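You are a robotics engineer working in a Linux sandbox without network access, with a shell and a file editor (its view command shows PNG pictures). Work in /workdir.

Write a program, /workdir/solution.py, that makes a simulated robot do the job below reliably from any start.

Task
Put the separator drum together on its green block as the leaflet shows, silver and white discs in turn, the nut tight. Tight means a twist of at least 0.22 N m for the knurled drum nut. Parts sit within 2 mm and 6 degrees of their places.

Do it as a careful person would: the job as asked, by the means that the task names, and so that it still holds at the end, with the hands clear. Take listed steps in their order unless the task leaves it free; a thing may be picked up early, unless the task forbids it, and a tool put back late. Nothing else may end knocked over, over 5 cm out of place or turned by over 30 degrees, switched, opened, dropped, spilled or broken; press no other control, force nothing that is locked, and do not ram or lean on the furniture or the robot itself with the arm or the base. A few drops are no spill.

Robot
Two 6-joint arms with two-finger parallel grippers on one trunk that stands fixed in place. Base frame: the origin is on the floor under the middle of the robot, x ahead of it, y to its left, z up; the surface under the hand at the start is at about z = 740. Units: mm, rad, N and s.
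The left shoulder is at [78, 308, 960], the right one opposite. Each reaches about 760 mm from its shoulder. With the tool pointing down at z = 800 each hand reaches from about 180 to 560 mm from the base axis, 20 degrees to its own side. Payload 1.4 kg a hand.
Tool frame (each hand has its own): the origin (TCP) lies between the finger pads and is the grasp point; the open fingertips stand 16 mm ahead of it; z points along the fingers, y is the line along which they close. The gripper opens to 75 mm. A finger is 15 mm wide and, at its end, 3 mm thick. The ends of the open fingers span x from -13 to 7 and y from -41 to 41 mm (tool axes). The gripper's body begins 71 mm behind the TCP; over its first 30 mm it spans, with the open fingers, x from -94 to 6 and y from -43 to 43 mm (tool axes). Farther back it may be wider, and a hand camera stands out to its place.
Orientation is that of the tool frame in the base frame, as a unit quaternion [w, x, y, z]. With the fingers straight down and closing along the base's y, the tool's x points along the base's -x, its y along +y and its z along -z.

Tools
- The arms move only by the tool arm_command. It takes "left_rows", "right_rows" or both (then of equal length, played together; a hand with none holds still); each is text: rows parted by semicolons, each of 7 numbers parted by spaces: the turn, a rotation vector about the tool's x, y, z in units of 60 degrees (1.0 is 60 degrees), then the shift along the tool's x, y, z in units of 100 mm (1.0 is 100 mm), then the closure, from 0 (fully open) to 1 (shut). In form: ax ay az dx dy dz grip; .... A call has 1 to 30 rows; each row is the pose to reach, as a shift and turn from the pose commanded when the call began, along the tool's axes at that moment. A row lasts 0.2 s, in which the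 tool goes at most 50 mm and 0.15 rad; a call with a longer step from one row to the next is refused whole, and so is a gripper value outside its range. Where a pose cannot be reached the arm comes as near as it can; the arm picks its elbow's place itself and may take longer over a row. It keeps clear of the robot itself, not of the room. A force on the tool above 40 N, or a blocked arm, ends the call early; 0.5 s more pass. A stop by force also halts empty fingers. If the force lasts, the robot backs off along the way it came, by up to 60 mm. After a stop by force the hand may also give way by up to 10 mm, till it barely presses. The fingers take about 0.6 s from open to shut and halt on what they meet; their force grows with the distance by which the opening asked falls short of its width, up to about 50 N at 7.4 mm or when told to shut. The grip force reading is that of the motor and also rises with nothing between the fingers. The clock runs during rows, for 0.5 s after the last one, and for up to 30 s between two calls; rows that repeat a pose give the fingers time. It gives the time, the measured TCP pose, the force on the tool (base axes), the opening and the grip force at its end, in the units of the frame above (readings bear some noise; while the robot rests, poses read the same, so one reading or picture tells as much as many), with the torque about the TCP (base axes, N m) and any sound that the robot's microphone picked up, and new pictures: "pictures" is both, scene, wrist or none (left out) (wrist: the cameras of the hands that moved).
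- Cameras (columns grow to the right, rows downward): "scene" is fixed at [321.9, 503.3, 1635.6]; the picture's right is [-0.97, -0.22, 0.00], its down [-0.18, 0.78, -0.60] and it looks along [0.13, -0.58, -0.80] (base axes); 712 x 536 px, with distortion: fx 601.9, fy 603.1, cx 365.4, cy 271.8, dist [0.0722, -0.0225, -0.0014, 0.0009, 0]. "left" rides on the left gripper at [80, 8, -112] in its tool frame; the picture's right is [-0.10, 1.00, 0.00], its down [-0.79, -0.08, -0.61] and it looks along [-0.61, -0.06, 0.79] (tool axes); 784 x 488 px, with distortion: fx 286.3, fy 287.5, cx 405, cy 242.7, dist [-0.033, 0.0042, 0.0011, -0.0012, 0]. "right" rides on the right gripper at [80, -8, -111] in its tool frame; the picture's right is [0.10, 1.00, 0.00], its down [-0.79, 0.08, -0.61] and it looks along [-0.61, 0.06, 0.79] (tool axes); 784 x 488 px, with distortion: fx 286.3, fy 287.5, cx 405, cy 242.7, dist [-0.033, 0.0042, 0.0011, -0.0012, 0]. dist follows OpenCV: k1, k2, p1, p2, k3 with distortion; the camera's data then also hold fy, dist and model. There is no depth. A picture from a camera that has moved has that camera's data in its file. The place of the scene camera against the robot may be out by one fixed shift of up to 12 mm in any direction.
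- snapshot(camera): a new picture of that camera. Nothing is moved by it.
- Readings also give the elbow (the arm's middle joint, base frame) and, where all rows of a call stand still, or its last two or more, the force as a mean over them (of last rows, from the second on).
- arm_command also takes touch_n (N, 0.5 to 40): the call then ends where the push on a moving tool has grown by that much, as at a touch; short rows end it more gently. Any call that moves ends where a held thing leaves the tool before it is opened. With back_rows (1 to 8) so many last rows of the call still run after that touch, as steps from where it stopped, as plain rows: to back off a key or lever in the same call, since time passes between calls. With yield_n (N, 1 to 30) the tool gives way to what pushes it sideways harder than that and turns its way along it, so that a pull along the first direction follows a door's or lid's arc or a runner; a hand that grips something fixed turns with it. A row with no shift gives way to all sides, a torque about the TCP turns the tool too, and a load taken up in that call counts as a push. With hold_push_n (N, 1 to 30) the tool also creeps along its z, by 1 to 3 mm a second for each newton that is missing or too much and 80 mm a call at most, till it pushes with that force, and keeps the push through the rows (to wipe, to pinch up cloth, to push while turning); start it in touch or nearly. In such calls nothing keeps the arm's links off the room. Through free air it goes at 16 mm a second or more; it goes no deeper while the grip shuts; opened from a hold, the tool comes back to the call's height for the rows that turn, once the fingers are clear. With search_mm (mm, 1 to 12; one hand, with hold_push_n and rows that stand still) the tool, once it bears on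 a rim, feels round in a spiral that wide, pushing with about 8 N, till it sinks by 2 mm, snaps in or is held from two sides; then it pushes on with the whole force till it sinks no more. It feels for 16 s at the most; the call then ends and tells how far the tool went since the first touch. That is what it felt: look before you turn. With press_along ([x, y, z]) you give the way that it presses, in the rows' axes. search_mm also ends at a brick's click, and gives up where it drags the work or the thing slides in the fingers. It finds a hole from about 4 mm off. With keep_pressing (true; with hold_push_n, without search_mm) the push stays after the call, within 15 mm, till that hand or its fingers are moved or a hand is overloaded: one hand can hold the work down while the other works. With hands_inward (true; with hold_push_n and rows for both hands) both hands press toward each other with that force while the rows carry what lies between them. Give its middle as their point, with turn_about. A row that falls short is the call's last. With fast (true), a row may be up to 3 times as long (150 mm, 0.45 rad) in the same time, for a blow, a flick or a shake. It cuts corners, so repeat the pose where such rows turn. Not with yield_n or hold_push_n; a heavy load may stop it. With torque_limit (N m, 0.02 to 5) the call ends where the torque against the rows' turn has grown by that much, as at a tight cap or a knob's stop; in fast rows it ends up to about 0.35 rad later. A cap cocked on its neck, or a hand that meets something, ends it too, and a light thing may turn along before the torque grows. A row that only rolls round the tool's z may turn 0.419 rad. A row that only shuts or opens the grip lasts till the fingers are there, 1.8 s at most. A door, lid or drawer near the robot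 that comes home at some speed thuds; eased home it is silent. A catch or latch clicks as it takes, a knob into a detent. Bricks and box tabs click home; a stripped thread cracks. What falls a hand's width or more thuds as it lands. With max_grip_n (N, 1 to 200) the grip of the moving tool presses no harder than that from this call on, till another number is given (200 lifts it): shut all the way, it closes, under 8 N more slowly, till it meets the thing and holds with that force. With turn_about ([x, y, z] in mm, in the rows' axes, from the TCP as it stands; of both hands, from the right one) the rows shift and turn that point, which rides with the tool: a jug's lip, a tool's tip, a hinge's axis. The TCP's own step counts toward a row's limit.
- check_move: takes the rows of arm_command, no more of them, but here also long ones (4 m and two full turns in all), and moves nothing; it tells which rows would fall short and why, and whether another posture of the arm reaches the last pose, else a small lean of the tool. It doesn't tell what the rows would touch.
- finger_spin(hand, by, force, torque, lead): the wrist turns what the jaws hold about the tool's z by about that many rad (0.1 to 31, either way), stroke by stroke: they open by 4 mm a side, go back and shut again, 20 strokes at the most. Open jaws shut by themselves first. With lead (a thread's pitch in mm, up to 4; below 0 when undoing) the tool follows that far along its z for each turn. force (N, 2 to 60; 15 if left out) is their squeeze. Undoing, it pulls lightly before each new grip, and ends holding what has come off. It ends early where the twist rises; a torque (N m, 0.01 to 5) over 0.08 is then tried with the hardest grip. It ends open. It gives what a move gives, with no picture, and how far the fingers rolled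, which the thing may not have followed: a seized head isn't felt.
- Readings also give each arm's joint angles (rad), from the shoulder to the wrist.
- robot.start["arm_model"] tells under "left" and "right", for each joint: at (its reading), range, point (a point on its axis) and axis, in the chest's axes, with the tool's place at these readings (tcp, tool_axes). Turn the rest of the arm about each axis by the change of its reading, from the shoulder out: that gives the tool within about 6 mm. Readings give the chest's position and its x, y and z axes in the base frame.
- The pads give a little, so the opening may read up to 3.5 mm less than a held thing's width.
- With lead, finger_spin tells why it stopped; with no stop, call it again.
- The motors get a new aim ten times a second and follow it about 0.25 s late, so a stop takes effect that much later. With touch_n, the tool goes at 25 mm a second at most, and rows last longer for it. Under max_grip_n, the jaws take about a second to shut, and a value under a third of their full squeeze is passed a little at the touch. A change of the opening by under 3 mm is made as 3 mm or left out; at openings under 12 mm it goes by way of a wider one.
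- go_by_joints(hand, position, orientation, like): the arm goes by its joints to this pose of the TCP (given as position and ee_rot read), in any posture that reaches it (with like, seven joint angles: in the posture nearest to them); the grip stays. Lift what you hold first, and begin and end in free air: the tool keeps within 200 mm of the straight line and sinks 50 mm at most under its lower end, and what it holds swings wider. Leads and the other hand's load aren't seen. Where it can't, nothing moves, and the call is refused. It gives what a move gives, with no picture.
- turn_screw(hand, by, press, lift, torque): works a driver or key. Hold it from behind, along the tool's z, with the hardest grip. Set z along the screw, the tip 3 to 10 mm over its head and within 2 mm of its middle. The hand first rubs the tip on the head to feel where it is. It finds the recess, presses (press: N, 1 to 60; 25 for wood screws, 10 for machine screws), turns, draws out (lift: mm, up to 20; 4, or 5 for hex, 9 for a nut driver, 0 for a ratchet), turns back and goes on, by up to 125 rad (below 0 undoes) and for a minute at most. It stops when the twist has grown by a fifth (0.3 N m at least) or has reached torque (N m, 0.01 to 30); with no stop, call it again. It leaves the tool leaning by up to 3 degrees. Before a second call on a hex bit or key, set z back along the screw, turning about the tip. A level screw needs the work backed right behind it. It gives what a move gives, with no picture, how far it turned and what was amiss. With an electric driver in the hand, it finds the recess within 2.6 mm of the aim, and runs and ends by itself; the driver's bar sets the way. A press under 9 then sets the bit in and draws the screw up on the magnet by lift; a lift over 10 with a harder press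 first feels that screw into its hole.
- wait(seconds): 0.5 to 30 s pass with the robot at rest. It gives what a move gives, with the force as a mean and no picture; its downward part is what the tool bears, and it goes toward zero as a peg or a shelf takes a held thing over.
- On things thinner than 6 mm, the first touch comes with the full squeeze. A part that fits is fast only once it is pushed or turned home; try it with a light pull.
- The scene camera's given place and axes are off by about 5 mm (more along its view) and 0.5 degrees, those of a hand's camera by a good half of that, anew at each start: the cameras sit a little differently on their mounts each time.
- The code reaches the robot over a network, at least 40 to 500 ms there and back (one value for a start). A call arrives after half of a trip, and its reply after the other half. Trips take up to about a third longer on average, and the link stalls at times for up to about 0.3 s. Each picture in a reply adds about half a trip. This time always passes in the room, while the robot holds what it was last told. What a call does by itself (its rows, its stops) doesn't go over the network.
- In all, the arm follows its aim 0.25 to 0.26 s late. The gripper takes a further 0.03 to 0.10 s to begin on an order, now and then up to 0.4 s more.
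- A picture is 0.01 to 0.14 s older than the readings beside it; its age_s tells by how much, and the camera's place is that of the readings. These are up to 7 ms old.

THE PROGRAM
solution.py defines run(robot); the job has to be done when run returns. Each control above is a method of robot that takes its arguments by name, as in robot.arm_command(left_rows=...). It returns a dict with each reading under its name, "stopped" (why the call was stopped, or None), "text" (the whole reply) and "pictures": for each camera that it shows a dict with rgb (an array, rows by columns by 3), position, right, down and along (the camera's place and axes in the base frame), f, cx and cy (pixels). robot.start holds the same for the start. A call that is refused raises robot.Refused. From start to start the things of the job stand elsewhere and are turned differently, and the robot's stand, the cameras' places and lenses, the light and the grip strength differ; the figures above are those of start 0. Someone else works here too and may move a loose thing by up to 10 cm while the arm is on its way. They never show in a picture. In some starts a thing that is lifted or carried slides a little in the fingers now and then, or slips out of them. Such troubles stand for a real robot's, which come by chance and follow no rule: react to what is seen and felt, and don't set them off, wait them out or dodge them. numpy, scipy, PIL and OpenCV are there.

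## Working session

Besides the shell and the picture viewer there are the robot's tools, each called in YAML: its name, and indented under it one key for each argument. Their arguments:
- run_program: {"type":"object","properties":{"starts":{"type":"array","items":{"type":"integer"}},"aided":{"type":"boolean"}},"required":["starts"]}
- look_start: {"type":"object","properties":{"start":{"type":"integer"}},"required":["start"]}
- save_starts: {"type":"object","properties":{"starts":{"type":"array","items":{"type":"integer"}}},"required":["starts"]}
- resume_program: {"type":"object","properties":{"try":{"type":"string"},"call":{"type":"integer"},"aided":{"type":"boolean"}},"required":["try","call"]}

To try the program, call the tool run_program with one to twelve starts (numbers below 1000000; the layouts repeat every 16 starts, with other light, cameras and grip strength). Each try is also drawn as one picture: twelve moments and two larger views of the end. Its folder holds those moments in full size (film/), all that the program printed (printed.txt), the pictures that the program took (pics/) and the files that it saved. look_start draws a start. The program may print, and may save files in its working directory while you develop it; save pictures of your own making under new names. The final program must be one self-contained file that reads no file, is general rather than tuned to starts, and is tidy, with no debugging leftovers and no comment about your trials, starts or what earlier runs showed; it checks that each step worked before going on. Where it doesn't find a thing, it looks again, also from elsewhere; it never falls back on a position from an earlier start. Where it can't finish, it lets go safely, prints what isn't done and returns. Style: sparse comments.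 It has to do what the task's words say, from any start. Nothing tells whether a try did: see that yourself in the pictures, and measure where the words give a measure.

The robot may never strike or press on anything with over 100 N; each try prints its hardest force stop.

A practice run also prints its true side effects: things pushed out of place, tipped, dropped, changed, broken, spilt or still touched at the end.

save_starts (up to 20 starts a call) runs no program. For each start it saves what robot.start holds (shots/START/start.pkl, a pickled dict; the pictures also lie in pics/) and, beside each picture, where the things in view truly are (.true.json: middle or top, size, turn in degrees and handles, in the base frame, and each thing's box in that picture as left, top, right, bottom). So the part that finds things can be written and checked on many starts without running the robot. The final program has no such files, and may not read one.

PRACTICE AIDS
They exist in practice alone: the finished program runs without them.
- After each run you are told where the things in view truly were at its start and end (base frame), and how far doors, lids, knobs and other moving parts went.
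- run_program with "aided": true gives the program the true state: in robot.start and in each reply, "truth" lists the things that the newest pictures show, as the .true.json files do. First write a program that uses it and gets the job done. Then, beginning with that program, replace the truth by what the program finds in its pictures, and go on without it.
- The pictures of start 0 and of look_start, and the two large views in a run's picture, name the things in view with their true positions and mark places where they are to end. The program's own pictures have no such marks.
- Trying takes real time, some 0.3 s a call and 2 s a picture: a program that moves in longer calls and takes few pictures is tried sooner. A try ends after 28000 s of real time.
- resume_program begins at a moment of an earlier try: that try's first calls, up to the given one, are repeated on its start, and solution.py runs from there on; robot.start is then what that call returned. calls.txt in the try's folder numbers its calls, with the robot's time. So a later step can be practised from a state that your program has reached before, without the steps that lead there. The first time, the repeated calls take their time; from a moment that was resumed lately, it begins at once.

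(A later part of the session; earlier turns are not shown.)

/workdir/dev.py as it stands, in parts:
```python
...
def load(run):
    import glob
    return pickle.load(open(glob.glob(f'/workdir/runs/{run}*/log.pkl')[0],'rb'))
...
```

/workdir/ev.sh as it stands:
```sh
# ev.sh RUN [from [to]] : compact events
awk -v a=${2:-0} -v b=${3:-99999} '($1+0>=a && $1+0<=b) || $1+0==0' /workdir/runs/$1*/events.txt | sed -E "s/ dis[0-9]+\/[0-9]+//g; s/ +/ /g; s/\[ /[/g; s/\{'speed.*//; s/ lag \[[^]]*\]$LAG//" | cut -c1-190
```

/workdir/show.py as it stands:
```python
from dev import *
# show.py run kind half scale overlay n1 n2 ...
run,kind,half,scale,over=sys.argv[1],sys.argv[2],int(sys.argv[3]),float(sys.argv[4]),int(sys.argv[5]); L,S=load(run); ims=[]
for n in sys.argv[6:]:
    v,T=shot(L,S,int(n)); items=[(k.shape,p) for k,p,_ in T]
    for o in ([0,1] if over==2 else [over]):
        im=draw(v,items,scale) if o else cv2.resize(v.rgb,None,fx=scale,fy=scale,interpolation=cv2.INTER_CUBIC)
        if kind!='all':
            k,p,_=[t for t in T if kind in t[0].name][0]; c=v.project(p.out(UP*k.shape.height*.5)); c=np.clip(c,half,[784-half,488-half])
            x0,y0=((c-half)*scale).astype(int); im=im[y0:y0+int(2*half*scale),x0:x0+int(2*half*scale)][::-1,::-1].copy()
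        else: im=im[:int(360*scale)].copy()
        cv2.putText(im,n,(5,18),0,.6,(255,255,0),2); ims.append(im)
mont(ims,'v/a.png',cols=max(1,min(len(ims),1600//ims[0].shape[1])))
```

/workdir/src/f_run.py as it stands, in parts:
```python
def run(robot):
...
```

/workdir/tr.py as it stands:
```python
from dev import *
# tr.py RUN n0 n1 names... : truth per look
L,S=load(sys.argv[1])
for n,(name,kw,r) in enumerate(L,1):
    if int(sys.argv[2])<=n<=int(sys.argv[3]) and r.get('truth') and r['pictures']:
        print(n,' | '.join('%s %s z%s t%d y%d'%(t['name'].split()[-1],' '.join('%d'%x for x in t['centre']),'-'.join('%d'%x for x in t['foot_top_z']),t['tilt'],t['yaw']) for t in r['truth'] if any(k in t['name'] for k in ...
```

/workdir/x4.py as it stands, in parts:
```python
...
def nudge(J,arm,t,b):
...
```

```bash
        arm = self.fetch(NUT, bottom.pose.out(UP * SEATS[NUT]))
        heading = self.bring(arm, bottom, SEATS[NUT], OVERHEAD)
        self.enter(arm, bottom, heading, 0, UP * (SPINDLE + 2), 0.35, 0)
        self.release(arm, bottom, SPINDLE - 2)
        self.ring.loosen([1, 1, 0.1, 0, 0, 0])
        self.look(arm, nut, self.ring)
        if not nut.seen or norm(nut.local.p[:2]) > 3 or nut.local.tilt > 6:
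            raise Trouble("the nut is not on the thread")

    def tighten_nut(self):
        nut = self.nut
        self.centre_ring(1.4)

        def on_nut(heading):
            return grasp_pose(NUT, upright(self.bottom.pose.out(UP * nut.local.p[2])), heading, pitch, 0.5)

        options = [(pitch - swing, arm, pitch, swing) for arm in self.arms.values() for pitch in PITCHES[:1] + PITCHES[2:]
                   for swing in (45, 35, 25, 15)]
        best = cheapest(options, lambda arm, pitch, swing: max(self.effort(
            arm, grasp_pose(NUT, nut.pose, arm.heading(nut.pose.p) + s, pitch), 48, self.block) for s in (swing, -swing)))
        if not best:
            raise Trouble("the nut is out of reach")
        arm, pitch, swing = best
        straight = arm.heading(nut.pose.p)
        self.travel(arm, on_nut(straight) + UP * 25, 48)
        self.confirm(arm, nut)
        arm.move(on_nut(straight), speed=8)
        for stroke in range(int(9 * 180 / swing)):
            arm.move(on_nut(straight + swing))
            arm.set_opening(0, 20)
            nut.local.p[2] -= THREAD * swing / 180
            arm.move(on_nut(straight - swing), speed=25)
            twist = arm.twist()
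            arm.set_opening(46)
            if stroke % 2 or twist > 0.1:
                nut.loosen([0.2, 0.2, 0.5, 0, 0, 0])
                self.confirm(arm, nut)
            if nut.local.p[2] < SEATS[NUT] + (2 if twist > 0.1 else -0.7):
                break
        for _ in range(8):
            arm.move(on_nut(heading := straight + swing))
            arm.set_opening(0)
            twist = 0
            while twist < TIGHT and heading > straight - swing:
                heading -= 2 if twist > 0.1 else 5
                arm.move(on_nut(heading), speed=5)
                twist = arm.twist()
            arm.move(arm.pose)
            arm.set_opening(46)
            if twist >= TIGHT:
                break
        arm.move(raised(arm), speed=15)
        self.check_seat(arm, nut, SEATS[NUT], 0.5)
        if twist < TIGHT:
            raise Trouble("the nut is not tight")
E
cat > src/f_run.py <<'E'


def run(robot):
    job = Job(robot)
    try:
        job.assemble()
        print("The drum is together and its nut is tight.")
    except Trouble:
        print("Not done:", ", ".join(name for name, *_ in job.steps() if name not in job.done))
    job.finish()
E
python3 - <<'E'
p='/workdir/src/a_arm.py'; s=open(p).read()
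s=s.replace('import cv2\n','from collections import namedtuple\nfrom functools import cache\n\nimport cv2\n'); open(p,'w').write(s)
E
cat > src/x_dev.py <<'E'

import pickle, time, traceback, io, os
np.set_printoptions(precision=1, suppress=True, linewidth=200)
LOG, EVENTS, SHOTS, BASE, T0 = [], [], [], [0], time.time()
NAMES = {'green drum block': BLOCK, 'drum bottom': BOTTOM, 'rubber sealing ring': RING, 'disc holder': HOLDER, 'silver disc': DISC, 'white disc': DISC, 'red dividing cone': CONE, 'drum cover': COVER, 'knurled drum nut': NUT}
_print = print
def say(*a): EVENTS.append('%3d ' % len(LOG) + ' '.join(str(x) for x in a))
def print(*a): say('PRINT', *a); _print(len(LOG), *a); flush()
def flush(): open('events.txt', 'w').write('\n'.join(EVENTS) + '\n')
class Spy:
    def __init__(s, robot): s.robot, s.start, s.Refused = robot, robot.start, robot.Refused; s.keep('start', {}, robot.start)
    def keep(s, name, kw, r):
        c = dict(r); c['pictures'] = {k: dict(p, rgb=cv2.imencode('.png', p['rgb'])[1]) for k, p in (r.get('pictures') or {}).items()}
        LOG.append((name, kw, c)); s.last = r
    def __getattr__(s, name):
        def call(**kw):
            r = getattr(s.robot, name)(**kw); s.keep(name, kw, r)
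            extra = [l for l in r['text'].split('\n') if not l.startswith(('t:', 'left_', 'right_', 'chest', 'picture', 'Picture', 'right joints allow', 'left joints allow'))]
            if r['stopped'] or extra: say('!!', name, r['stopped'], extra)
            return r
        return call
def truth_of(thing, truth):
    c = thing.pose.out(UP * thing.shape.height / 2); ts = [t for t in truth or [] if NAMES.get(t['name']) is thing.kind]
    return min(ts, key=lambda t: norm(c - t['centre'])) if ts else None
def TR(): return LOG[-1][2].get('truth') or next((l[2]['truth'] for l in LOG[::-1] if l[2].get('truth')), None)
def _wrap(cls, name, after, before=None):
    f = getattr(cls, name)
    def g(self, *a, **k):
        ctx = dict(pose=self.pose) if cls is Arm else {}
        if before: before(self, *a, **k)
        r = f(self, *a, **k); after and after(self, r, ctx, *a, **k); return r
    setattr(cls, name, g)
def _moved(arm, r, ctx, *goals, **k):
    say('move', arm.side[0], 't%.0f' % arm.reply['t'], goals[-1].p, 'd', goals[-1].p - ctx['pose'].p, 'err', arm.pose.minus(goals[-1]) * [1, 1, 1, 57, 57, 57], 'lag', ((arm.aim - arm.q) * 1000).round().astype(int))
_wrap(Arm, 'move', _moved)
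_wrap(Arm, 'set_opening', lambda arm, r, ctx, *a: say('grip', arm.side[0], np.array(a), arm.opening, arm.reply[arm.side + '_grasp_force'], 'shift', arm.pose.p - ctx['pose'].p))
_wrap(Arm, 'twist', lambda arm, r, ctx: say('twist %.3f' % r, arm.reply[arm.side + '_moment']))
_look = Hands.look
def look(self, arm, *a, **k):
    before = arm.pose; v = _look(self, arm, *a, **k); truth = TR(); W = self.world
    say('look', arm.side[0], 'jump', arm.pose.p - before.p, ' '.join('%s%d/%d' % (t.kind.name.split()[-1][:3], 100 * t.seen.score, t.seen.strain) for t in W.things if t.seen and (t.kind is not DISC or t in a)), *['UNSEEN:' + t.name for t in a if not t.seen])
    b = W.parts[BLOCK][0]; tb = b.found and truth_of(b, truth)
    for a in self.arms.values():
        if a.held:
            h = a.held; t = truth_of(h, truth)
            say('  held', h.kind.name, 'seen%d' % (100 * h.seen.score) if h.seen else 'UNSEEN', 'local', h.local.p, 'at', h.pose.p, 'tilt %.1f' % h.pose.tilt, 'open', a.opening, *(('true tilt', t['tilt'], 'err', h.pose.out(UP * h.shape.height / 2) - t['centre'] - (b.pose.p + 12 * UP - tb['centre'] if tb else 0)) if t else ()))
    SHOTS.append((len(LOG) - 1, arm.side, (v.camera.R, v.camera.p), cv2.imencode('.png', v.free)[1], [(t.kind.name, t.pose.R, t.pose.p, bool(t.seen)) for t in W.things]))
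    return v
Hands.look = look
def _observe(W, view, lens, focus, f=World.observe):
    old = {t: t.local for t in focus}; f(W, view, lens, focus)
    for t, l in old.items():
        d = t.local.minus(l)
        if norm(d[:3]) > 2.5 or norm(d[3:]) > .07: say('  ASTRAY', t.name, d * [1, 1, 1, 57, 57, 57])
World.observe = _observe
def _discover(W, view, lens, kind, anywhere, f=World.discover):
    m, t0 = W.missing(kind), time.time(); f(W, view, lens, kind, anywhere)
    for t in m:
        if t.found: tt = truth_of(t, TR()); say('found', t.name, 'anywhere' * int(anywhere), t.pose.p, 'tilt %.0f' % t.pose.tilt, '%.2f' % t.seen.score, tt and (t.pose.out(UP * t.shape.height / 2) - tt['centre'], tt['tilt']))
World.discover = _discover
_wrap(Hands, 'plan', lambda J, r, ctx, *a: say('PLAN', r[0].name, r[0].pose.p, r[1].side, 'swing %.0f' % (r[2] - r[1].heading(r[0].pose.p)), 'pitch', r[3], (100 * np.array(r[0].streaks)), (truth_of(r[0], TR()) or {}).get('name')))
def _foot(view, bottom, f=foot_scores):
    s = f(view, bottom); t = truth_of(bottom, TR()); r = np.abs(wrap(np.arange(90) - s.argmax(), 90)) > 8
    say('foot', s.argmax(), '%.2f %.2f' % (s.max(), s[r].max()), t and 'true %.0f' % ((t['yaw'] - bottom.pose.yaw) % 90)); return s
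foot_scores = _foot
_wrap(Arm, 'dip', lambda arm, r, ctx, local, z, slack: say('dip', r, '%.1f -> %.1f' % (ctx['pose'].out(local)[2] - z, arm.pose.out(local)[2] - z), arm.pose.out(local) - ctx['pose'].out(local), 'lag', ((arm.aim - arm.q) * 1000).round().astype(int)))
_wrap(Arm, 'shake', lambda arm, r, ctx, *a: say('shake', arm.pose.p - ctx['pose'].p))
def _trim(arm, local, target, within, f=Arm.trim):
    m, n = arm.miss(local, target), len(LOG); f(arm, local, target, within); say('trim %.2f -> %.2f in %d' % (m, arm.miss(local, target), len(LOG) - n))
Arm.trim = _trim
def report(J, thing):
    truth = TR(); t = truth_of(thing, truth); k = truth_of(thing.parent or J.block, truth)
    say('== REPORT', thing.kind.name, 'seen' if thing.seen else 'UNSEEN', 'local', thing.local.p, 'tilt %.1f' % thing.local.tilt, t and (t['name'], (np.array(t['centre']) - (k['centre'] if k else 0))[:2], t['foot_top_z'], t['tilt'], t['yaw']))
def _seat(J, arm, part, *a, f=Job.check_seat):
    pin = part.pin; part.pin = lambda *a: (report(J, part), pin(*a))
    try: f(J, arm, part, *a)
    except Trouble: report(J, part); raise
    finally: del part.pin
Job.check_seat = _seat
_wrap(Job, 'nudge_ring', lambda J, r, ctx: report(J, J.ring))
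_wrap(Job, 'centre_ring', None, lambda J, w: report(J, J.ring))
_wrap(Job, 'start_nut', lambda J, r, ctx: report(J, J.nut))
_GLOBAL = {k: v for k, v in list(globals().items()) if isinstance(v, (type, Kind)) and getattr(v, '__module__', '') == Job.__module__}
class _P(pickle.Pickler):
    def persistent_id(s, o):
        if isinstance(o, Spy): return 'robot'
        if isinstance(o, Round) or isinstance(o, Blocky):
            for k, v in _GLOBAL.items():
                if isinstance(v, Kind) and v.shape is o: return 'shape:' + k
        for k, v in _GLOBAL.items():
            if v is o: return k
def checkpoint(J):
    n = BASE[0] + len(LOG) - 1; f = io.BytesIO(); _P(f).dump(J); open('ck%d.pkl' % n, 'wb').write(f.getvalue()); say('CHECKPOINT call', n, 'real %.0f' % (time.time() - T0)); flush()
_wrap(Job, 'persist', None, lambda J, step, d: (say('STEP', step.__name__, [getattr(x, 'name', x) for x in d]), checkpoint(J)))
_wrap(Hands, 'find', None, lambda J, kind: J.world.missing(kind) and len(LOG) > 12 and checkpoint(J))
def restore(robot, path):
    class U(pickle.Unpickler):
        def persistent_load(s, k): return robot if k == 'robot' else _GLOBAL[k[6:]].shape if k.startswith('shape:') else _GLOBAL[k]
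    BASE[0] = int(path.split('ck')[-1][:-4])
    return U(open('/workdir/runs/' + path, 'rb')).load()
def excess(J): say('EXCESS', ' '.join('%s %.2f(%.2f)' % (t.kind.name.split()[-1][:3], 100 * t.excess.share, 100 * J.world.belief.P[t.excess.index[0], t.excess.index[0]] ** .5) for t in J.world.things))
_wrap(Job, 'finish', None, excess)
def guarded(f):
    def run(robot):
        try: f(Spy(robot))
        except Exception: say(traceback.format_exc()); _print(traceback.format_exc()[-600:])
        finally: pickle.dump((LOG, SHOTS), open('log.pkl', 'wb')); flush()
    return run
_run, _Job = run, Job
def resumed(path):
    def f(robot):
        global Job
        Job = lambda robot: restore(robot, path)
        _run(robot)
    return guarded(f)
run = guarded(_run)
E
cat > mk.sh <<'E'
# mk.sh [file | RUN/ckN.pkl] : dev build;  mk.sh final : plain build
cd /workdir; cat src/a_arm.py src/b_vision.py src/c_world.py src/d_hand.py src/e_job.py src/f_run.py > solution.py
case "$1" in final) ;; *.pkl) cat src/x_dev.py >> solution.py; echo "run = resumed('$1')" >> solution.py;; *) cat src/x_dev.py $1 >> solution.py;; esac
python3 -m py_compile solution.py
E
sh mk.sh; python3 -c "import solution"; python3 -m pyflakes solution.py 2>&1 | head; df -h /workdir | tail -1; du -sh runs/016_start0
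```

```text
python3.13: No module named pyflakes
/dev/vda        252G  2.2G   79G   3% /
65M	runs/016_start0
```

run_program:
  starts: [0]
  aided: true

```text
start 0: the program ran to its end; ended at 1159 s after 489 calls; force stops 0; side effects: none; picture: runs/024_start0/film.png
truly, at the start (base frame, mm): green drum block middle [454.0, -79.0, 752.0], turned -158.0 degrees; drum bottom middle [556.0, -270.0, 794.0], turned -19.0 degrees; rubber sealing ring middle [431.0, -356.0, 761.0], turned 1.0 degrees; disc holder middle [525.0, -354.0, 775.0], turned 1.0 degrees; silver disc middle [377.0, 134.0, 768.0], turned 2.0 degrees; white disc middle [380.0, 54.0, 768.0], turned 2.0 degrees; silver disc middle [449.0, 216.0, 768.0], turned 2.0 degrees; white disc middle [525.0, 139.0, 768.0], turned 2.0 degrees; silver disc middle [528.0, 59.0, 768.0], turned 2.0 degrees; white disc middle [454.0, 57.0, 768.0], turned 2.0 degrees; silver disc middle [375.0, 214.0, 768.0], turned 2.0 degrees; red dividing cone middle [451.0, 136.0, 773.0], turned 2.0 degrees; drum cover middle [391.0, -261.0, 779.0], turned -64.0 degrees; knurled drum nut middle [484.0, -293.0, 756.0], turned 1.0 degrees; white drying board middle [472.0, -295.0, 749.0], turned 1.0 degrees; noodle machine crank middle [574.0, 644.0, 927.0], turned to 0.0 degrees (shut 0.0, open 360.0)
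truly, at the end (base frame, mm): green drum block middle [454.0, -79.0, 752.0], turned -158.0 degrees; drum bottom middle [453.0, -79.0, 800.0], turned 20.0 degrees; rubber sealing ring middle [453.0, -79.0, 772.0], turned 46.0 degrees; disc holder middle [453.0, -79.0, 798.0], turned 38.0 degrees; silver disc middle [452.0, -79.0, 790.0], turned -19.0 degrees; white disc middle [452.0, -79.0, 786.0], turned -19.0 degrees; silver disc middle [452.0, -78.0, 798.0], turned -33.0 degrees; white disc middle [452.0, -79.0, 802.0], turned -27.0 degrees; silver disc middle [453.0, -79.0, 806.0], turned -21.0 degrees; white disc middle [452.0, -79.0, 794.0], turned -15.0 degrees; silver disc middle [452.0, -79.0, 782.0], turned -27.0 degrees; red dividing cone middle [453.0, -79.0, 815.0], turned -22.0 degrees; drum cover middle [454.0, -78.0, 803.0], turned -52.0 degrees; knurled drum nut middle [453.0, -79.0, 839.0], turned -20.0 degrees; white drying board middle [472.0, -295.0, 749.0], turned 1.0 degrees; peg board middle [452.0, 137.0, 760.0], turned 2.0 degrees
truly, parts that move: noodle machine crank turns from 0 (shut) to 360 (open) degrees: 0 at the start, 0 to 0 on the way, 0 at the end
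489 The drum is together and its nut is tight.
```

View /workdir/runs/024_start0/film.png

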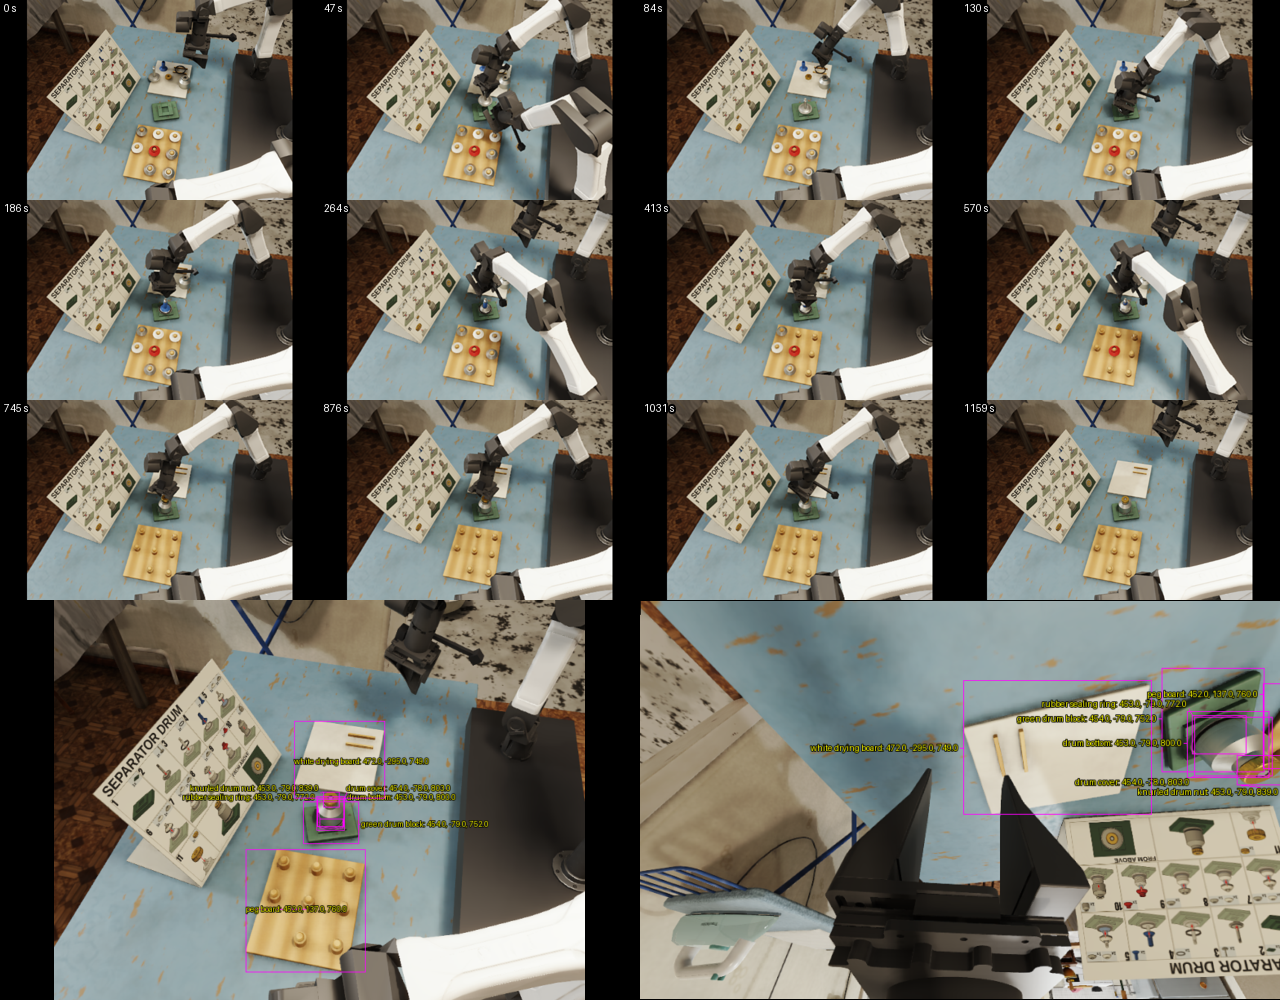

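```bash
cd /workdir
cat > sm.sh <<'E'
# sm.sh RUN : summary of a run
for d in /workdir/runs/$1*; do echo "## $d"; grep -E "$2PRINT|!!|Traceback|Error|REPORT|foot|ASTRAY|UNSEEN|EXCESS|anywhere" $d/events.txt | sed -E "s/ +/ /g; s/\[ /[/g; s/array//g" | cut -c1-170; done
E
sh sm.sh 024 "PLAN|found|CHECK|"; grep twist runs/024_start0/events.txt | tr '\n' ';'
```

```text
## /workdir/runs/024_start0
 1 CHECKPOINT call 0 real 0
 3 found block [454.3 -80.1 740. ] tilt 0 0.65 (([0.3, -1.1, -0.2]), 0)
 3 found disc holder [532.2 -356.7 750. ] tilt 0 0.77 (([7.2, -2.7, 0. ]), 0)
 3 found sealing ring [436.7 -358.4 759.1] tilt 0 0.73 (([5.6, -2.4, 0.1]), 0)
 3 found drum nut [488.4 -294.4 750. ] tilt 0 0.67 (([4.4, -1.4, 0.5]), 0)
 3 found drum cover [395.8 -263. 749.5] tilt 0 0.58 (([4.6, -1.9, -0.3]), 0)
 3 found drum bottom [561.8 -270. 749.3] tilt 0 0.48 (([5.8, 0. , -0.5]), 0)
 3 found disc [454.8 54.4 762. ] tilt 0 0.58 (([0.8, -2.6, 0.1]), 0)
 3 PLAN drum bottom [561.8 -270.1 749.1] right swing 0 pitch 30 [] drum bottom
 19 foot 54 0.66 0.53 true 71
 21 foot 71 0.81 0.48 true 71
 23 foot 72 0.60 0.45 true 71
 35 == REPORT drum bottom seen local [-0.2 0.2 16.9] tilt 0.7 ('drum bottom', ([-1., 0.]), [756.0, 845.0], 0, 21.0)
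 35 CHECKPOINT call 34 real 111
 35 PLAN sealing ring [432.8 -357.7 759. ] right swing 0 pitch 25 [] rubber sealing ring
 56 ASTRAY sealing ring [-2.6 0.8 0.5 -0.7 -3.2 -0. ]
 56 == REPORT sealing ring seen local [-2.6 0.8 15. ] tilt 3.3 ('rubber sealing ring', ([1., -3.]), [769.0, 779.0], 3, 50.0)
 71 == REPORT sealing ring seen local [0.7 -0. 13.3] tilt 0.2 ('rubber sealing ring', ([0., 1.]), [770.0, 774.0], 0, 50.0)
 71 CHECKPOINT call 70 real 198
 71 PLAN disc holder [526.6 -356. 750. ] right swing 0 pitch 20 [] disc holder
 98 == REPORT disc holder seen local [0. -0. 16.] tilt 0.3 ('disc holder', ([0., 0.]), [773.0, 823.0], 0, 37.0)
 98 CHECKPOINT call 97 real 275
 98 CHECKPOINT call 97 real 275
102 found disc [384.8 52.8 762. ] tilt 0 0.61 (([4.8, -1.2, 0.1]), 0)
104 found red cone [455.7 134.6 762. ] tilt 0 0.61 (([4.6, -1.4, -0.2]), 0)
104 found disc [379. 212.6 762. ] tilt 0 0.69 (([4. , -1.4, 0.1]), 0)
104 found disc [452.9 214.8 762. ] tilt 0 0.66 (([3.9, -1.2, 0.1]), 0)
104 found disc [529.2 136.8 762. ] tilt 0 0.64 (([4.2, -2.2, 0.1]), 0)
104 found disc [381.3 132.4 762. ] tilt 0 0.63 (([4.2, -1.6, 0.1]), 0)
104 found disc [531.2 57.1 762. ] tilt 0 0.55 (([3.2, -1.9, 0.1]), 0)
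104 PLAN disc [379. 212.6 762. ] left swing 0 pitch 20 [3.8] silver disc
137 == REPORT disc seen local [0. -0. 19.7] tilt 0.6 ('silver disc', ([0., 0.]), [776.0, 788.0], 0, -27.0)
137 CHECKPOINT call 136 real 409
137 PLAN disc [383.4 52. 762.3] right swing 0 pitch 20 [0.7 0.3 0.8 1.4 0.9] white disc
164 == REPORT disc seen local [0.4 0.4 23.4] tilt 0.3 ('white disc', ([-1., 0.]), [780.0, 792.0], 0, -17.0)
164 CHECKPOINT call 163 real 501
164 PLAN disc [380.6 132.6 762.5] left swing 0 pitch 20 [4.7 7.4 9.3 6.8 8.2 5.9 6.7 6.6 5.8] silver disc
188 == REPORT disc seen local [0.1 0.7 27.3] tilt 0.5 ('silver disc', ([-1., 0.]), [784.0, 796.0], 0, -15.0)
188 CHECKPOINT call 187 real 580
188 PLAN disc [456.9 55. 762.1] right swing 0 pitch 20 [0.5 0.4 3.3 3.4 3.3 0.7 1.2 0.4 0.4 1. 1.2 0.4 0.4 1. 1.2 0.4 0.3 0.4 0.4 0.5 0.4 1.4 2.2 0.4 0.4 0.6 0.3 2.2 4.3 
214 == REPORT disc seen local [0.2 0.1 31.8] tilt 0.3 ('white disc', ([0., 0.]), [788.0, 800.0], 0, -11.0)
214 CHECKPOINT call 213 real 671
214 PLAN disc [451.5 214.6 761.9] left swing 0 pitch 20 [4.8 11.3 14.2 8.9 8.2 8.2 8.9 8.6 8.4 7.9] silver disc
239 == REPORT disc seen local [0.1 0.5 35.7] tilt 0.3 ('silver disc', ([0., 0.]), [792.0, 804.0], 0, -29.0)
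239 CHECKPOINT call 238 real 758
239 PLAN disc [528.2 137. 761.5] left swing 0 pitch 20 [0.5 1.2 1.3 1.1 1.4 2. 0.5 0.8 0.9 0.6 1.2 1.4 1.3 0.6 1.1 1.2 0.7 2.1 8.9] white disc
264 == REPORT disc seen local [0.4 0.1 39.4] tilt 0.4 ('white disc', ([0., 1.]), [796.0, 808.0], 0, -22.0)
264 CHECKPOINT call 263 real 839
264 PLAN disc [530.6 57.1 761.4] left swing 0 pitch 20 [3.8 5. 5.8 4.7 6.8 4.6 4.7 7.6 10. 3.7 4.7 6.2 4.4 7.6 9.1 4.1 5.4 5.4 3.2 8.4 10.1 7.9 4.2 5.4 5.2 2.9] silver di
287 == REPORT disc seen local [0.2 0.3 42.9] tilt 0.2 ('silver disc', ([0., 1.]), [800.0, 812.0], 0, -15.0)
287 CHECKPOINT call 286 real 911
287 PLAN red cone [454.5 134.7 762. ] left swing 0 pitch 20 [] red dividing cone
309 == REPORT red cone seen local [0.5 0.3 46.8] tilt 0.2 ('red dividing cone', ([-1., 1.]), [804.0, 826.0], 0, -19.0)
309 CHECKPOINT call 308 real 980
309 PLAN drum cover [394.3 -262.2 750.4] right swing 0 pitch 20 [] drum cover
334 == REPORT drum cover seen local [0.2 0.2 17.8] tilt 0.3 ('drum cover', ([0., 0.]), [774.0, 832.0], 0, -41.0)
334 CHECKPOINT call 333 real 1065
334 PLAN drum nut [486.3 -294.5 749.7] right swing 0 pitch 20 [] knurled drum nut
357 look r jump [0.1 -0.2 -0.1] blo52/4 nut69/2 cov40/5 UNSEEN:sealing ring
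357 == REPORT drum nut seen local [-0.8 -0.2 85.8] tilt 0.7 ('knurled drum nut', ([0., 0.]), [843.0, 856.0], 0, 29.0)
357 CHECKPOINT call 356 real 1120
357 == REPORT sealing ring UNSEEN local [0.8 0.2 13.5] tilt 0.4 ('rubber sealing ring', ([-3., -1.]), [773.0, 778.0], 1, 53.0)
489 == REPORT drum nut seen local [-0.2 -0.3 75.5] tilt 0.1 ('knurled drum nut', ([0., 0.]), [832.0, 845.0], 0, -20.0)
489 PRINT The drum is together and its nut is tight.
489 EXCESS blo -0.01(0.13) con -0.19(0.21) hol 0.38(0.20) rin -0.28(0.14) nut 0.20(0.24) cov -0.14(0.16) bot -0.13(0.13) dis 0.48(0.19) dis 0.65(0.26) dis 0.42(0.26) dis 
363 twist 0.040 [0.01, 0.0, 0.2];367 twist 0.056 [-0.08, 0.05, 0.15];372 twist 0.072 [-0.02, 0.04, 0.15];376 twist 0.050 [-0.01, -0.02, 0.14];381 twist 0.084 [-0.02, -0.04, 0.18];385 twist 0.049 [0.0, 0.02, 0.15];390 twist 0.047 [0.03, 0.04, 0.14];394 twist 0.067 [-0.01, -0.04, 0.13];399 twist 0.076 [-0.01, -0.01, 0.18];403 twist 0.057 [-0.01, 0.01, 0.13];408 twist 0.047 [0.03, 0.04, 0.12];412 twist 0.042 [-0.03, 0.0, 0.16];417 twist 0.067 [0.01, 0.01, 0.14];421 twist 0.047 [-0.05, 0.05, 0.18];426 twist 0.047 [0.01, 0.01, 0.17];430 twist 0.078 [-0.09, 0.0, 0.14];435 twist 0.033 [0.01, 0.04, 0.17];439 twist 0.033 [0.01, 0.03, 0.13];444 twist 0.023 [0.0, 0.04, 0.16];448 twist 0.023 [0.01, -0.04, 0.13];453 twist 0.022 [0.0, 0.04, 0.12];457 twist 0.083 [-0.01, 0.04, 0.18];462 twist 0.022 [0.04, 0.03, 0.17];466 twist 0.077 [0.04, 0.01, 0.17];471 twist 0.103 [0.14, -0.02, 0.26];476 twist 0.111 [0.02, 0.22, 0.33];477 twist 0.110 [0.0, 0.18, 0.21];478 twist 0.157 [0.01, 0.18, 0.38];479 twist 0.201 [0.08, 0.21, 0.5];480 twist 0.248 [-0.04, 0.11, 0.56];481 twist 0.250 [0.04, 0.21, 0.61];482 twist 0.247 [0.06, 0.16, 0.63];483 twist 0.272 [-0.04, 0.19, 0.67];484 twist 0.282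 [0.06, 0.13, 0.61];485 twist 0.307 [0.01, 0.11, 0.65];
```

```bash
cd /workdir && sh ev.sh 024 343 368; python3 tr.py 024 345 420 nut bottom ring cover cone| cut -c1-250; python3 show.py 024 cover 110 1.8 2 353 357 360
```

```text
343 move r t681 [481.1 -294.4 798.2] d [0. 0. 30.] err [-0.4 0. -2.6 -0. 0.2 0. ]
344 look r jump [0. 0.2 0.5] blo55/1 nut71/0
344 held drum nut seen71 local [1.5 0.2 19. ] at [485.8 -294. 777.7] tilt 0.5 open 34.2 true tilt 0 err [1.1 0.6 -0.6]
345 move r t688 [451.6 -82.8 887.2] d [-29.2 211.4 91. ] err [-1.7 0.1 -2.7 0.1 0.3 0.1]
346 look r jump [0.8 -0.2 0.5] blo52/1 nut76/0 cov57/1 bot62/2
346 held drum nut seen76 local [1.5 0.1 19. ] at [454.9 -80.5 866.5] tilt 0.5 open 34.2 true tilt 1 err [2.4 0.2 -0.8]
347 move r t691 [452.6 -82.5 870.7] d [1.9 0.4 -14.3] err [-0.6 -0. -0.3 0.1 0.1 0.2]
349 trim 0.57 -> 0.32 in 2
350 look r jump [-0.6 0.1 -1.2] blo51/0 nut75/0 cov56/3 bot68/1
350 held drum nut seen75 local [1.5 0.1 19. ] at [456.1 -79.6 850.8] tilt 0.3 open 34.2 true tilt 0 err [2.6 0.1 -0.5]
352 trim 0.72 -> 0.30 in 2
353 look r jump [0.1 -0. -0.2] blo50/0 nut74/0 cov56/0 bot66/1
353 held drum nut seen74 local [1.6 0.1 19. ] at [456.3 -80. 850.6] tilt 0.4 open 34.2 true tilt 0 err [1.9 -0.3 -0.7]
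354 dip True 4.4 -> 1.5 [-0.6 -0.3 -2.9]
355 grip r [48.2] 48.2 0.1 shift [0. 0. 0.]
356 move r t702 [451.6 -82.8 885.6] d [0. 0. 19.4] err [0.2 0.1 0. -0. 0. 0. ]
357 look r jump [0.1 -0.2 -0.1] blo52/4 nut69/2 cov40/5 UNSEEN:sealing ring
357 == REPORT drum nut seen local [-0.8 -0.2 85.8] tilt 0.7 ('knurled drum nut', array([0., 0.]), [843.0, 856.0], 0, 29.0)
357 STEP tighten_nut []
357 CHECKPOINT call 356 real 1120
357 == REPORT sealing ring UNSEEN local [0.8 0.2 13.5] tilt 0.4 ('rubber sealing ring', array([-3., -1.]), [773.0, 778.0], 1, 53.0)
358 move r t705 [450.7 -82.6 886.2] d [-1.3 0.3 0.6] err [0.8 -0. -2. -0.2 0.1 0.1]
359 look r jump [0. 0.2 -0.6] blo53/2 nut66/0 cov40/9 bot55/5
360 move r t709 [450.6 -82.6 861. ] d [-0.9 -0.2 -22.6] err [0.1 0.7 1.2 0.1 -0.4 0.3]
361 move r t712 [453.8 -85.1 861. ] d [3.1 -3.2 -1.2] err [-0.1 0.9 3.5 0.2 -0. -0.1]
362 grip r [0 20] 33.5 19.1 shift [0.8 -0.5 0.4]
363 move r t721 [450.2 -78.5 860.6] d [-4.4 6.2 -4.3] err [1.6 -1.5 4. -0.4 -0.6 0.3]
363 twist 0.040 [0.01, 0.0, 0.2]
364 grip r [46] 46.3 0.0 shift [0. -0.1 0. ]
365 move r t728 [453.8 -85.1 860.6] d [2. -5. -4.] err [0.6 0.5 2.8 0.2 -0.2 0.1]
366 grip r [0 20] 33.5 19.6 shift [1.1 -1.3 -0.1]
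367 move r t736 [450.2 -78.5 860.1] d [-5.3 7.3 -3.1] err [1.2 -1.5 3.5 -0.3 -0.2 0.4]
367 twist 0.056 [-0.08, 0.05, 0.15]
368 grip r [46] 46.5 0.1 shift [0.2 -0.3 0.1]
346 bottom 453 -79 800 z756-845 t0 y21 | ring 453 -78 772 z770-774 t0 y50 | cone 453 -78 815 z803-826 t0 y-19 | cover 453 -79 803 z774-832 t0 y-41 | nut 451 -79 874 z867-881 t1 y29
350 bottom 453 -79 800 z756-845 t0 y21 | ring 453 -78 772 z770-774 t0 y50 | cone 453 -78 815 z803-826 t0 y-19 | cover 453 -79 803 z774-832 t0 y-41 | nut 452 -78 858 z851-864 t0 y29
353 bottom 453 -79 800 z756-845 t0 y21 | ring 453 -78 772 z770-774 t0 y50 | cone 453 -78 815 z803-826 t0 y-19 | cover 453 -79 803 z774-832 t0 y-41 | nut 453 -78 858 z851-864 t0 y29
357 bottom 453 -78 800 z756-845 t0 y22 | ring 450 -79 776 z773-778 t1 y53 | cone 452 -78 815 z804-826 t0 y-19 | cover 451 -78 807 z777-836 t1 y-41 | nut 453 -78 849 z843-856 t0 y29
359 bottom 453 -78 800 z756-845 t0 y22 | ring 450 -79 776 z773-778 t1 y53 | cone 452 -78 815 z804-826 t0 y-19 | cover 451 -78 807 z777-836 t1 y-41 | nut 453 -78 849 z843-856 t0 y29
369 bottom 454 -79 800 z756-845 t0 y20 | ring 453 -79 772 z770-774 t0 y51 | cone 453 -79 814 z803-825 t0 y-21 | cover 454 -78 803 z774-832 t0 y-44 | nut 454 -79 849 z842-855 t0 y-150
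378 bottom 454 -79 800 z756-845 t0 y20 | ring 453 -79 772 z770-774 t0 y51 | cone 453 -79 814 z803-825 t0 y-21 | cover 454 -78 803 z774-832 t0 y-44 | nut 454 -79 848 z841-854 t0 y30
387 bottom 454 -79 800 z756-845 t0 y20 | ring 453 -79 772 z770-774 t0 y51 | cone 453 -79 814 z803-825 t0 y-21 | cover 454 -78 803 z774-832 t0 y-44 | nut 454 -79 847 z840-853 t0 y-149
396 bottom 454 -79 800 z756-845 t0 y19 | ring 453 -79 772 z770-774 t0 y51 | cone 453 -79 814 z803-825 t0 y-21 | cover 454 -78 803 z774-832 t0 y-44 | nut 454 -79 846 z839-852 t0 y32
405 bottom 454 -79 800 z756-845 t0 y19 | ring 453 -79 772 z770-774 t0 y50 | cone 453 -78 814 z803-825 t0 y-21 | cover 454 -78 803 z774-832 t0 y-44 | nut 454 -79 845 z839-852 t0 y-148
414 bottom 454 -79 800 z756-845 t0 y19 | ring 453 -79 772 z770-774 t0 y51 | cone 453 -78 814 z803-825 t0 y-21 | cover 454 -78 803 z774-832 t0 y-44 | nut 454 -79 844 z838-851 t0 y32Traceback (most recent call last):
  File "/workdir/show.py", line 5, in <module>
    v,T=shot(L,S,int(n)); items=[(k.shape,p) for k,p,_ in T]
        ~~~~^^^^^^^^^^^^
  File "/workdir/dev.py", line 27, in shot
    i,side,cam,free,things=[s for s in SHOTS if s[0]==n-1][0]
                           ~~~~~~~~~~~~~~~~~~~~~~~~~~~~~~~^^^
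IndexError: list index out of range
```

View /workdir/v/a.png

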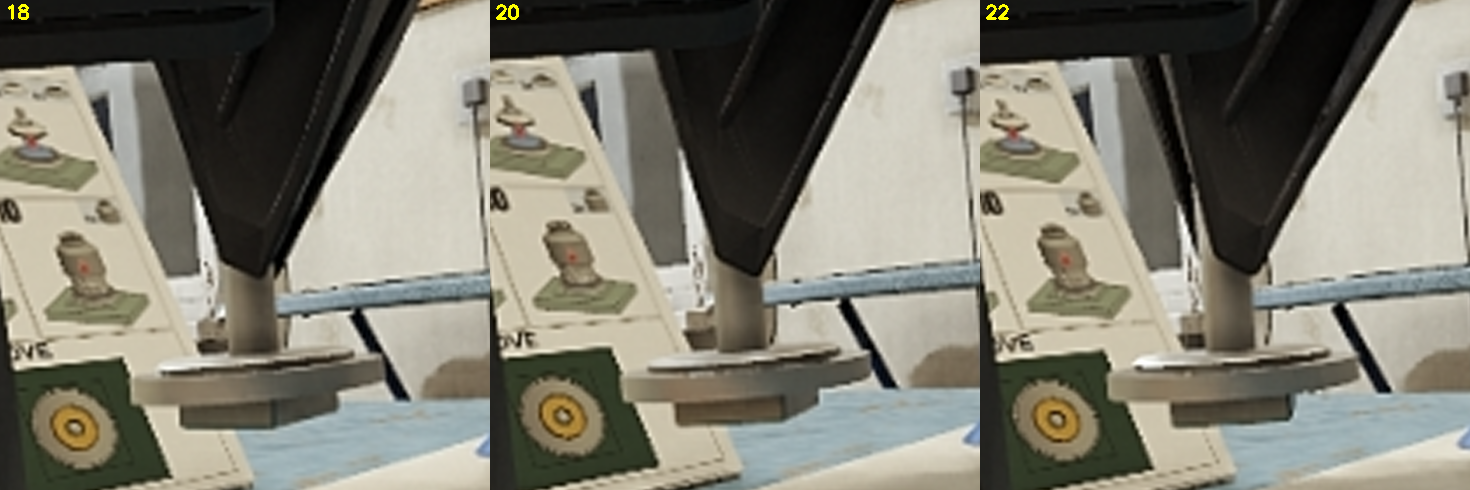

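```bash
cd /workdir && python3 show.py 024 cover 90 2.2 2 353 357 359 369
```

```text
(no output)
```

View /workdir/v/a.png

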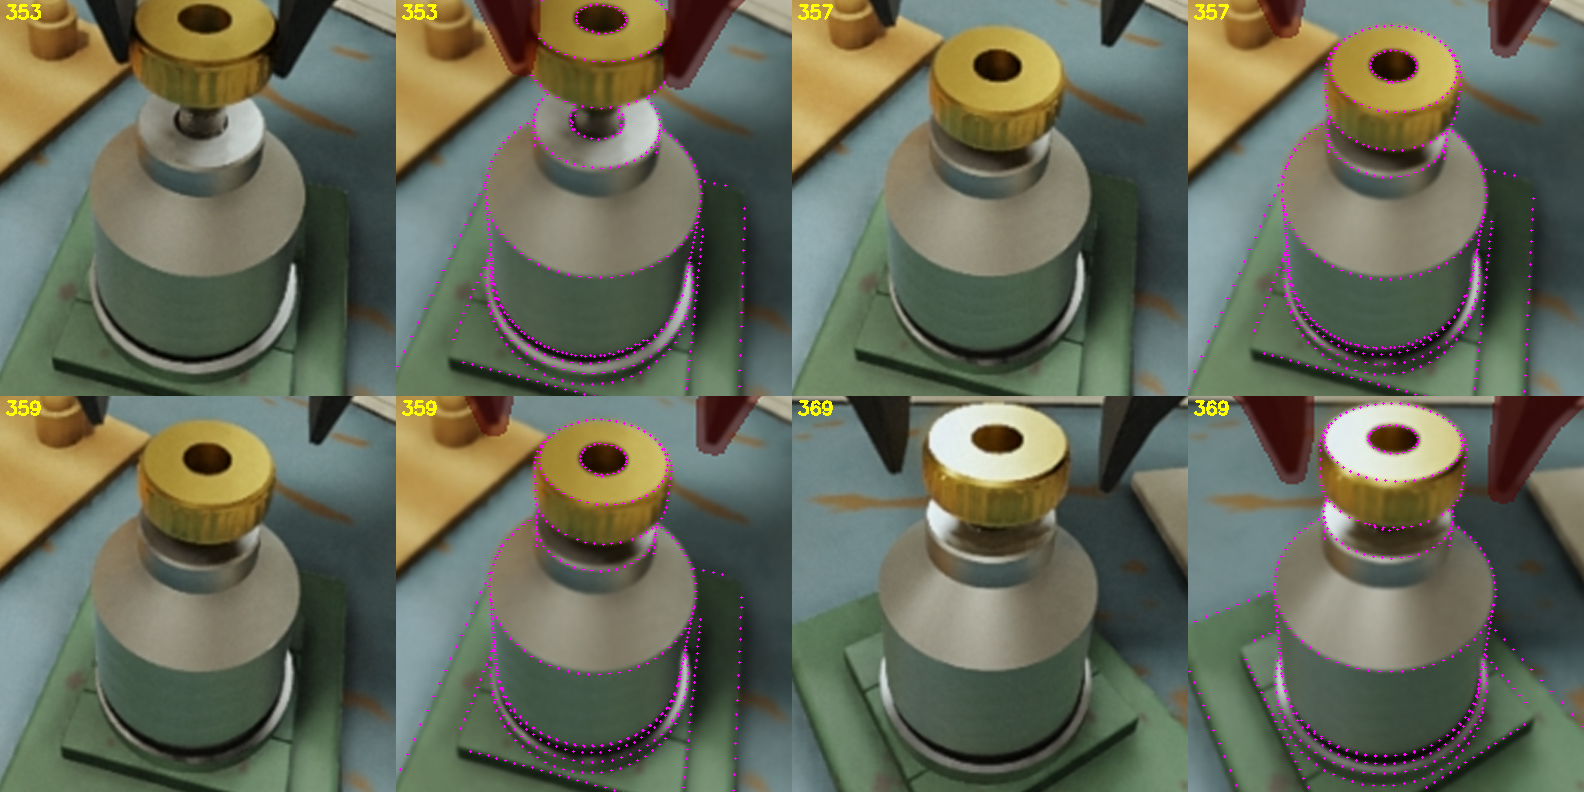

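```bash
cd /workdir
cat > rp.py <<'E'
# rp.py RUN [ncalls]: replay the logged replies through the current solution.py (dev build), with a profile
import sys,pickle,glob,cv2,os,cProfile,pstats,time
L,_=pickle.load(open(glob.glob(f'/workdir/runs/{sys.argv[1]}*/log.pkl')[0],'rb')); N=int(sys.argv[2]) if len(sys.argv)>2 else len(L)
def dec(r): return dict(r,pictures={k:dict(p,rgb=cv2.imdecode(p['rgb'],1)) for k,p in r['pictures'].items()})
class R:
    class Refused(Exception): pass
    def __init__(s): s.start=dec(L[0][2]); s.i=0
    def __getattr__(s,name):
        def f(**kw):
            s.i+=1
            if s.i>=N or ('pictures' in kw)!=('pictures' in L[s.i][1]): raise RuntimeError('end of replay at %d'%s.i)
            return dec(L[s.i][2])
        return f
sys.path.insert(0,'/workdir'); os.makedirs('/tmp/rp',exist_ok=True); os.chdir('/tmp/rp'); import solution
p=cProfile.Profile(); p.enable(); solution.run(R()); p.disable(); pstats.Stats(p).sort_stats('cumtime').print_stats(32)
E
python3 rp.py 024 215 2>&1 | cut -c1-130 | tail -45; head -12 runs/024_start0/calls.txt | cut -c1-150; nproc; env | grep -i thread
```

```text
  File "/workdir/rp.py", line 11, in f
    if s.i>=N or ('pictures' in kw)!=('pictures' in L[s.i][1]): raise RuntimeError('end of replay at %d'%s.i)
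                                                                ^^^^^^^^^^^^^^^^^^^^^^^^^^^^^^^^^^^^^^^^^^^^^
RuntimeError: end of replay at 215

         20980730 function calls (20915534 primitive calls) in 36.671 seconds

   Ordered by: cumulative time
   List reduced from 630 to 32 due to restriction <32>

   ncalls  tottime  percall  cumtime  percall filename:lineno(function)
        1    0.000    0.000   36.650   36.650 /workdir/solution.py:1579(run)
        1    0.000    0.000   36.525   36.525 /workdir/solution.py:1468(run)
        1    0.000    0.000   36.459   36.459 /workdir/solution.py:1196(assemble)
    180/8    0.004    0.000   36.459    4.557 /workdir/solution.py:1503(g)
        8    0.000    0.000   36.367    4.546 /workdir/solution.py:1202(persist)
        6    0.003    0.001   24.631    4.105 /workdir/solution.py:1394(fit_part)
        8    0.000    0.000   19.175    2.397 /workdir/solution.py:1226(fetch)
       58    0.003    0.000   16.429    0.283 /workdir/solution.py:1514(look)
       58    0.003    0.000   16.336    0.282 /workdir/solution.py:989(look)
       58    0.001    0.000   14.498    0.250 /workdir/solution.py:1525(_observe)
       58    0.007    0.000   14.485    0.250 /workdir/solution.py:630(observe)
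      410    0.018    0.000   12.309    0.030 /workdir/solution.py:603(sight)
      410    0.040    0.000   11.669    0.028 /workdir/solution.py:379(track)
       10    0.009    0.001   11.468    1.147 /workdir/solution.py:970(cheapest)
        8    0.002    0.000   11.322    1.415 /workdir/solution.py:1073(plan)
     2052    0.012    0.000   11.304    0.006 /workdir/solution.py:1075(effort)
     2461    0.216    0.000   11.212    0.005 /workdir/solution.py:1061(effort)
     5197    0.043    0.000   11.002    0.002 /workdir/solution.py:791(solve)
     5197    0.507    0.000   10.842    0.002 /workdir/solution.py:114(inverse)
     8173    0.008    0.000   10.333    0.001 {built-in method builtins.any}
     6854    0.017    0.000   10.323    0.002 /workdir/solution.py:1063(<genexpr>)
      680    0.417    0.001    9.219    0.014 /workdir/solution.py:356(fit)
     5408    0.142    0.000    8.477    0.002 /workdir/solution.py:310(outline)
     3085    0.259    0.000    7.890    0.003 /workdir/solution.py:347(slide)
    43720    2.763    0.000    7.171    0.000 /workdir/solution.py:103(forward)
       16    0.000    0.000    6.771    0.423 /workdir/solution.py:1029(find)
       23    0.015    0.001    6.673    0.290 /workdir/solution.py:1010(confirm)
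       12    0.000    0.000    6.154    0.513 /workdir/solution.py:1531(_discover)
       12    0.006    0.001    6.148    0.512 /workdir/solution.py:668(discover)
    36077    3.026    0.000    5.973    0.000 /workdir/solution.py:214(hidden)
       12    0.036    0.003    4.254    0.355 /workdir/solution.py:650(candidates)
    44761    0.161    0.000    4.079    0.000 /workdir/solution.py:76(minus)


1 2.9 s arm_command
2 3.7 s arm_command
3 9.1 s arm_command
4 10.5 s arm_command
5 13.9 s arm_command
6 14.6 s arm_command
7 17.2 s arm_command
8 18.0 s arm_command
9 20.2 s arm_command
10 21.8 s arm_command
11 24.2 s arm_command
12 24.9 s arm_command
2
```

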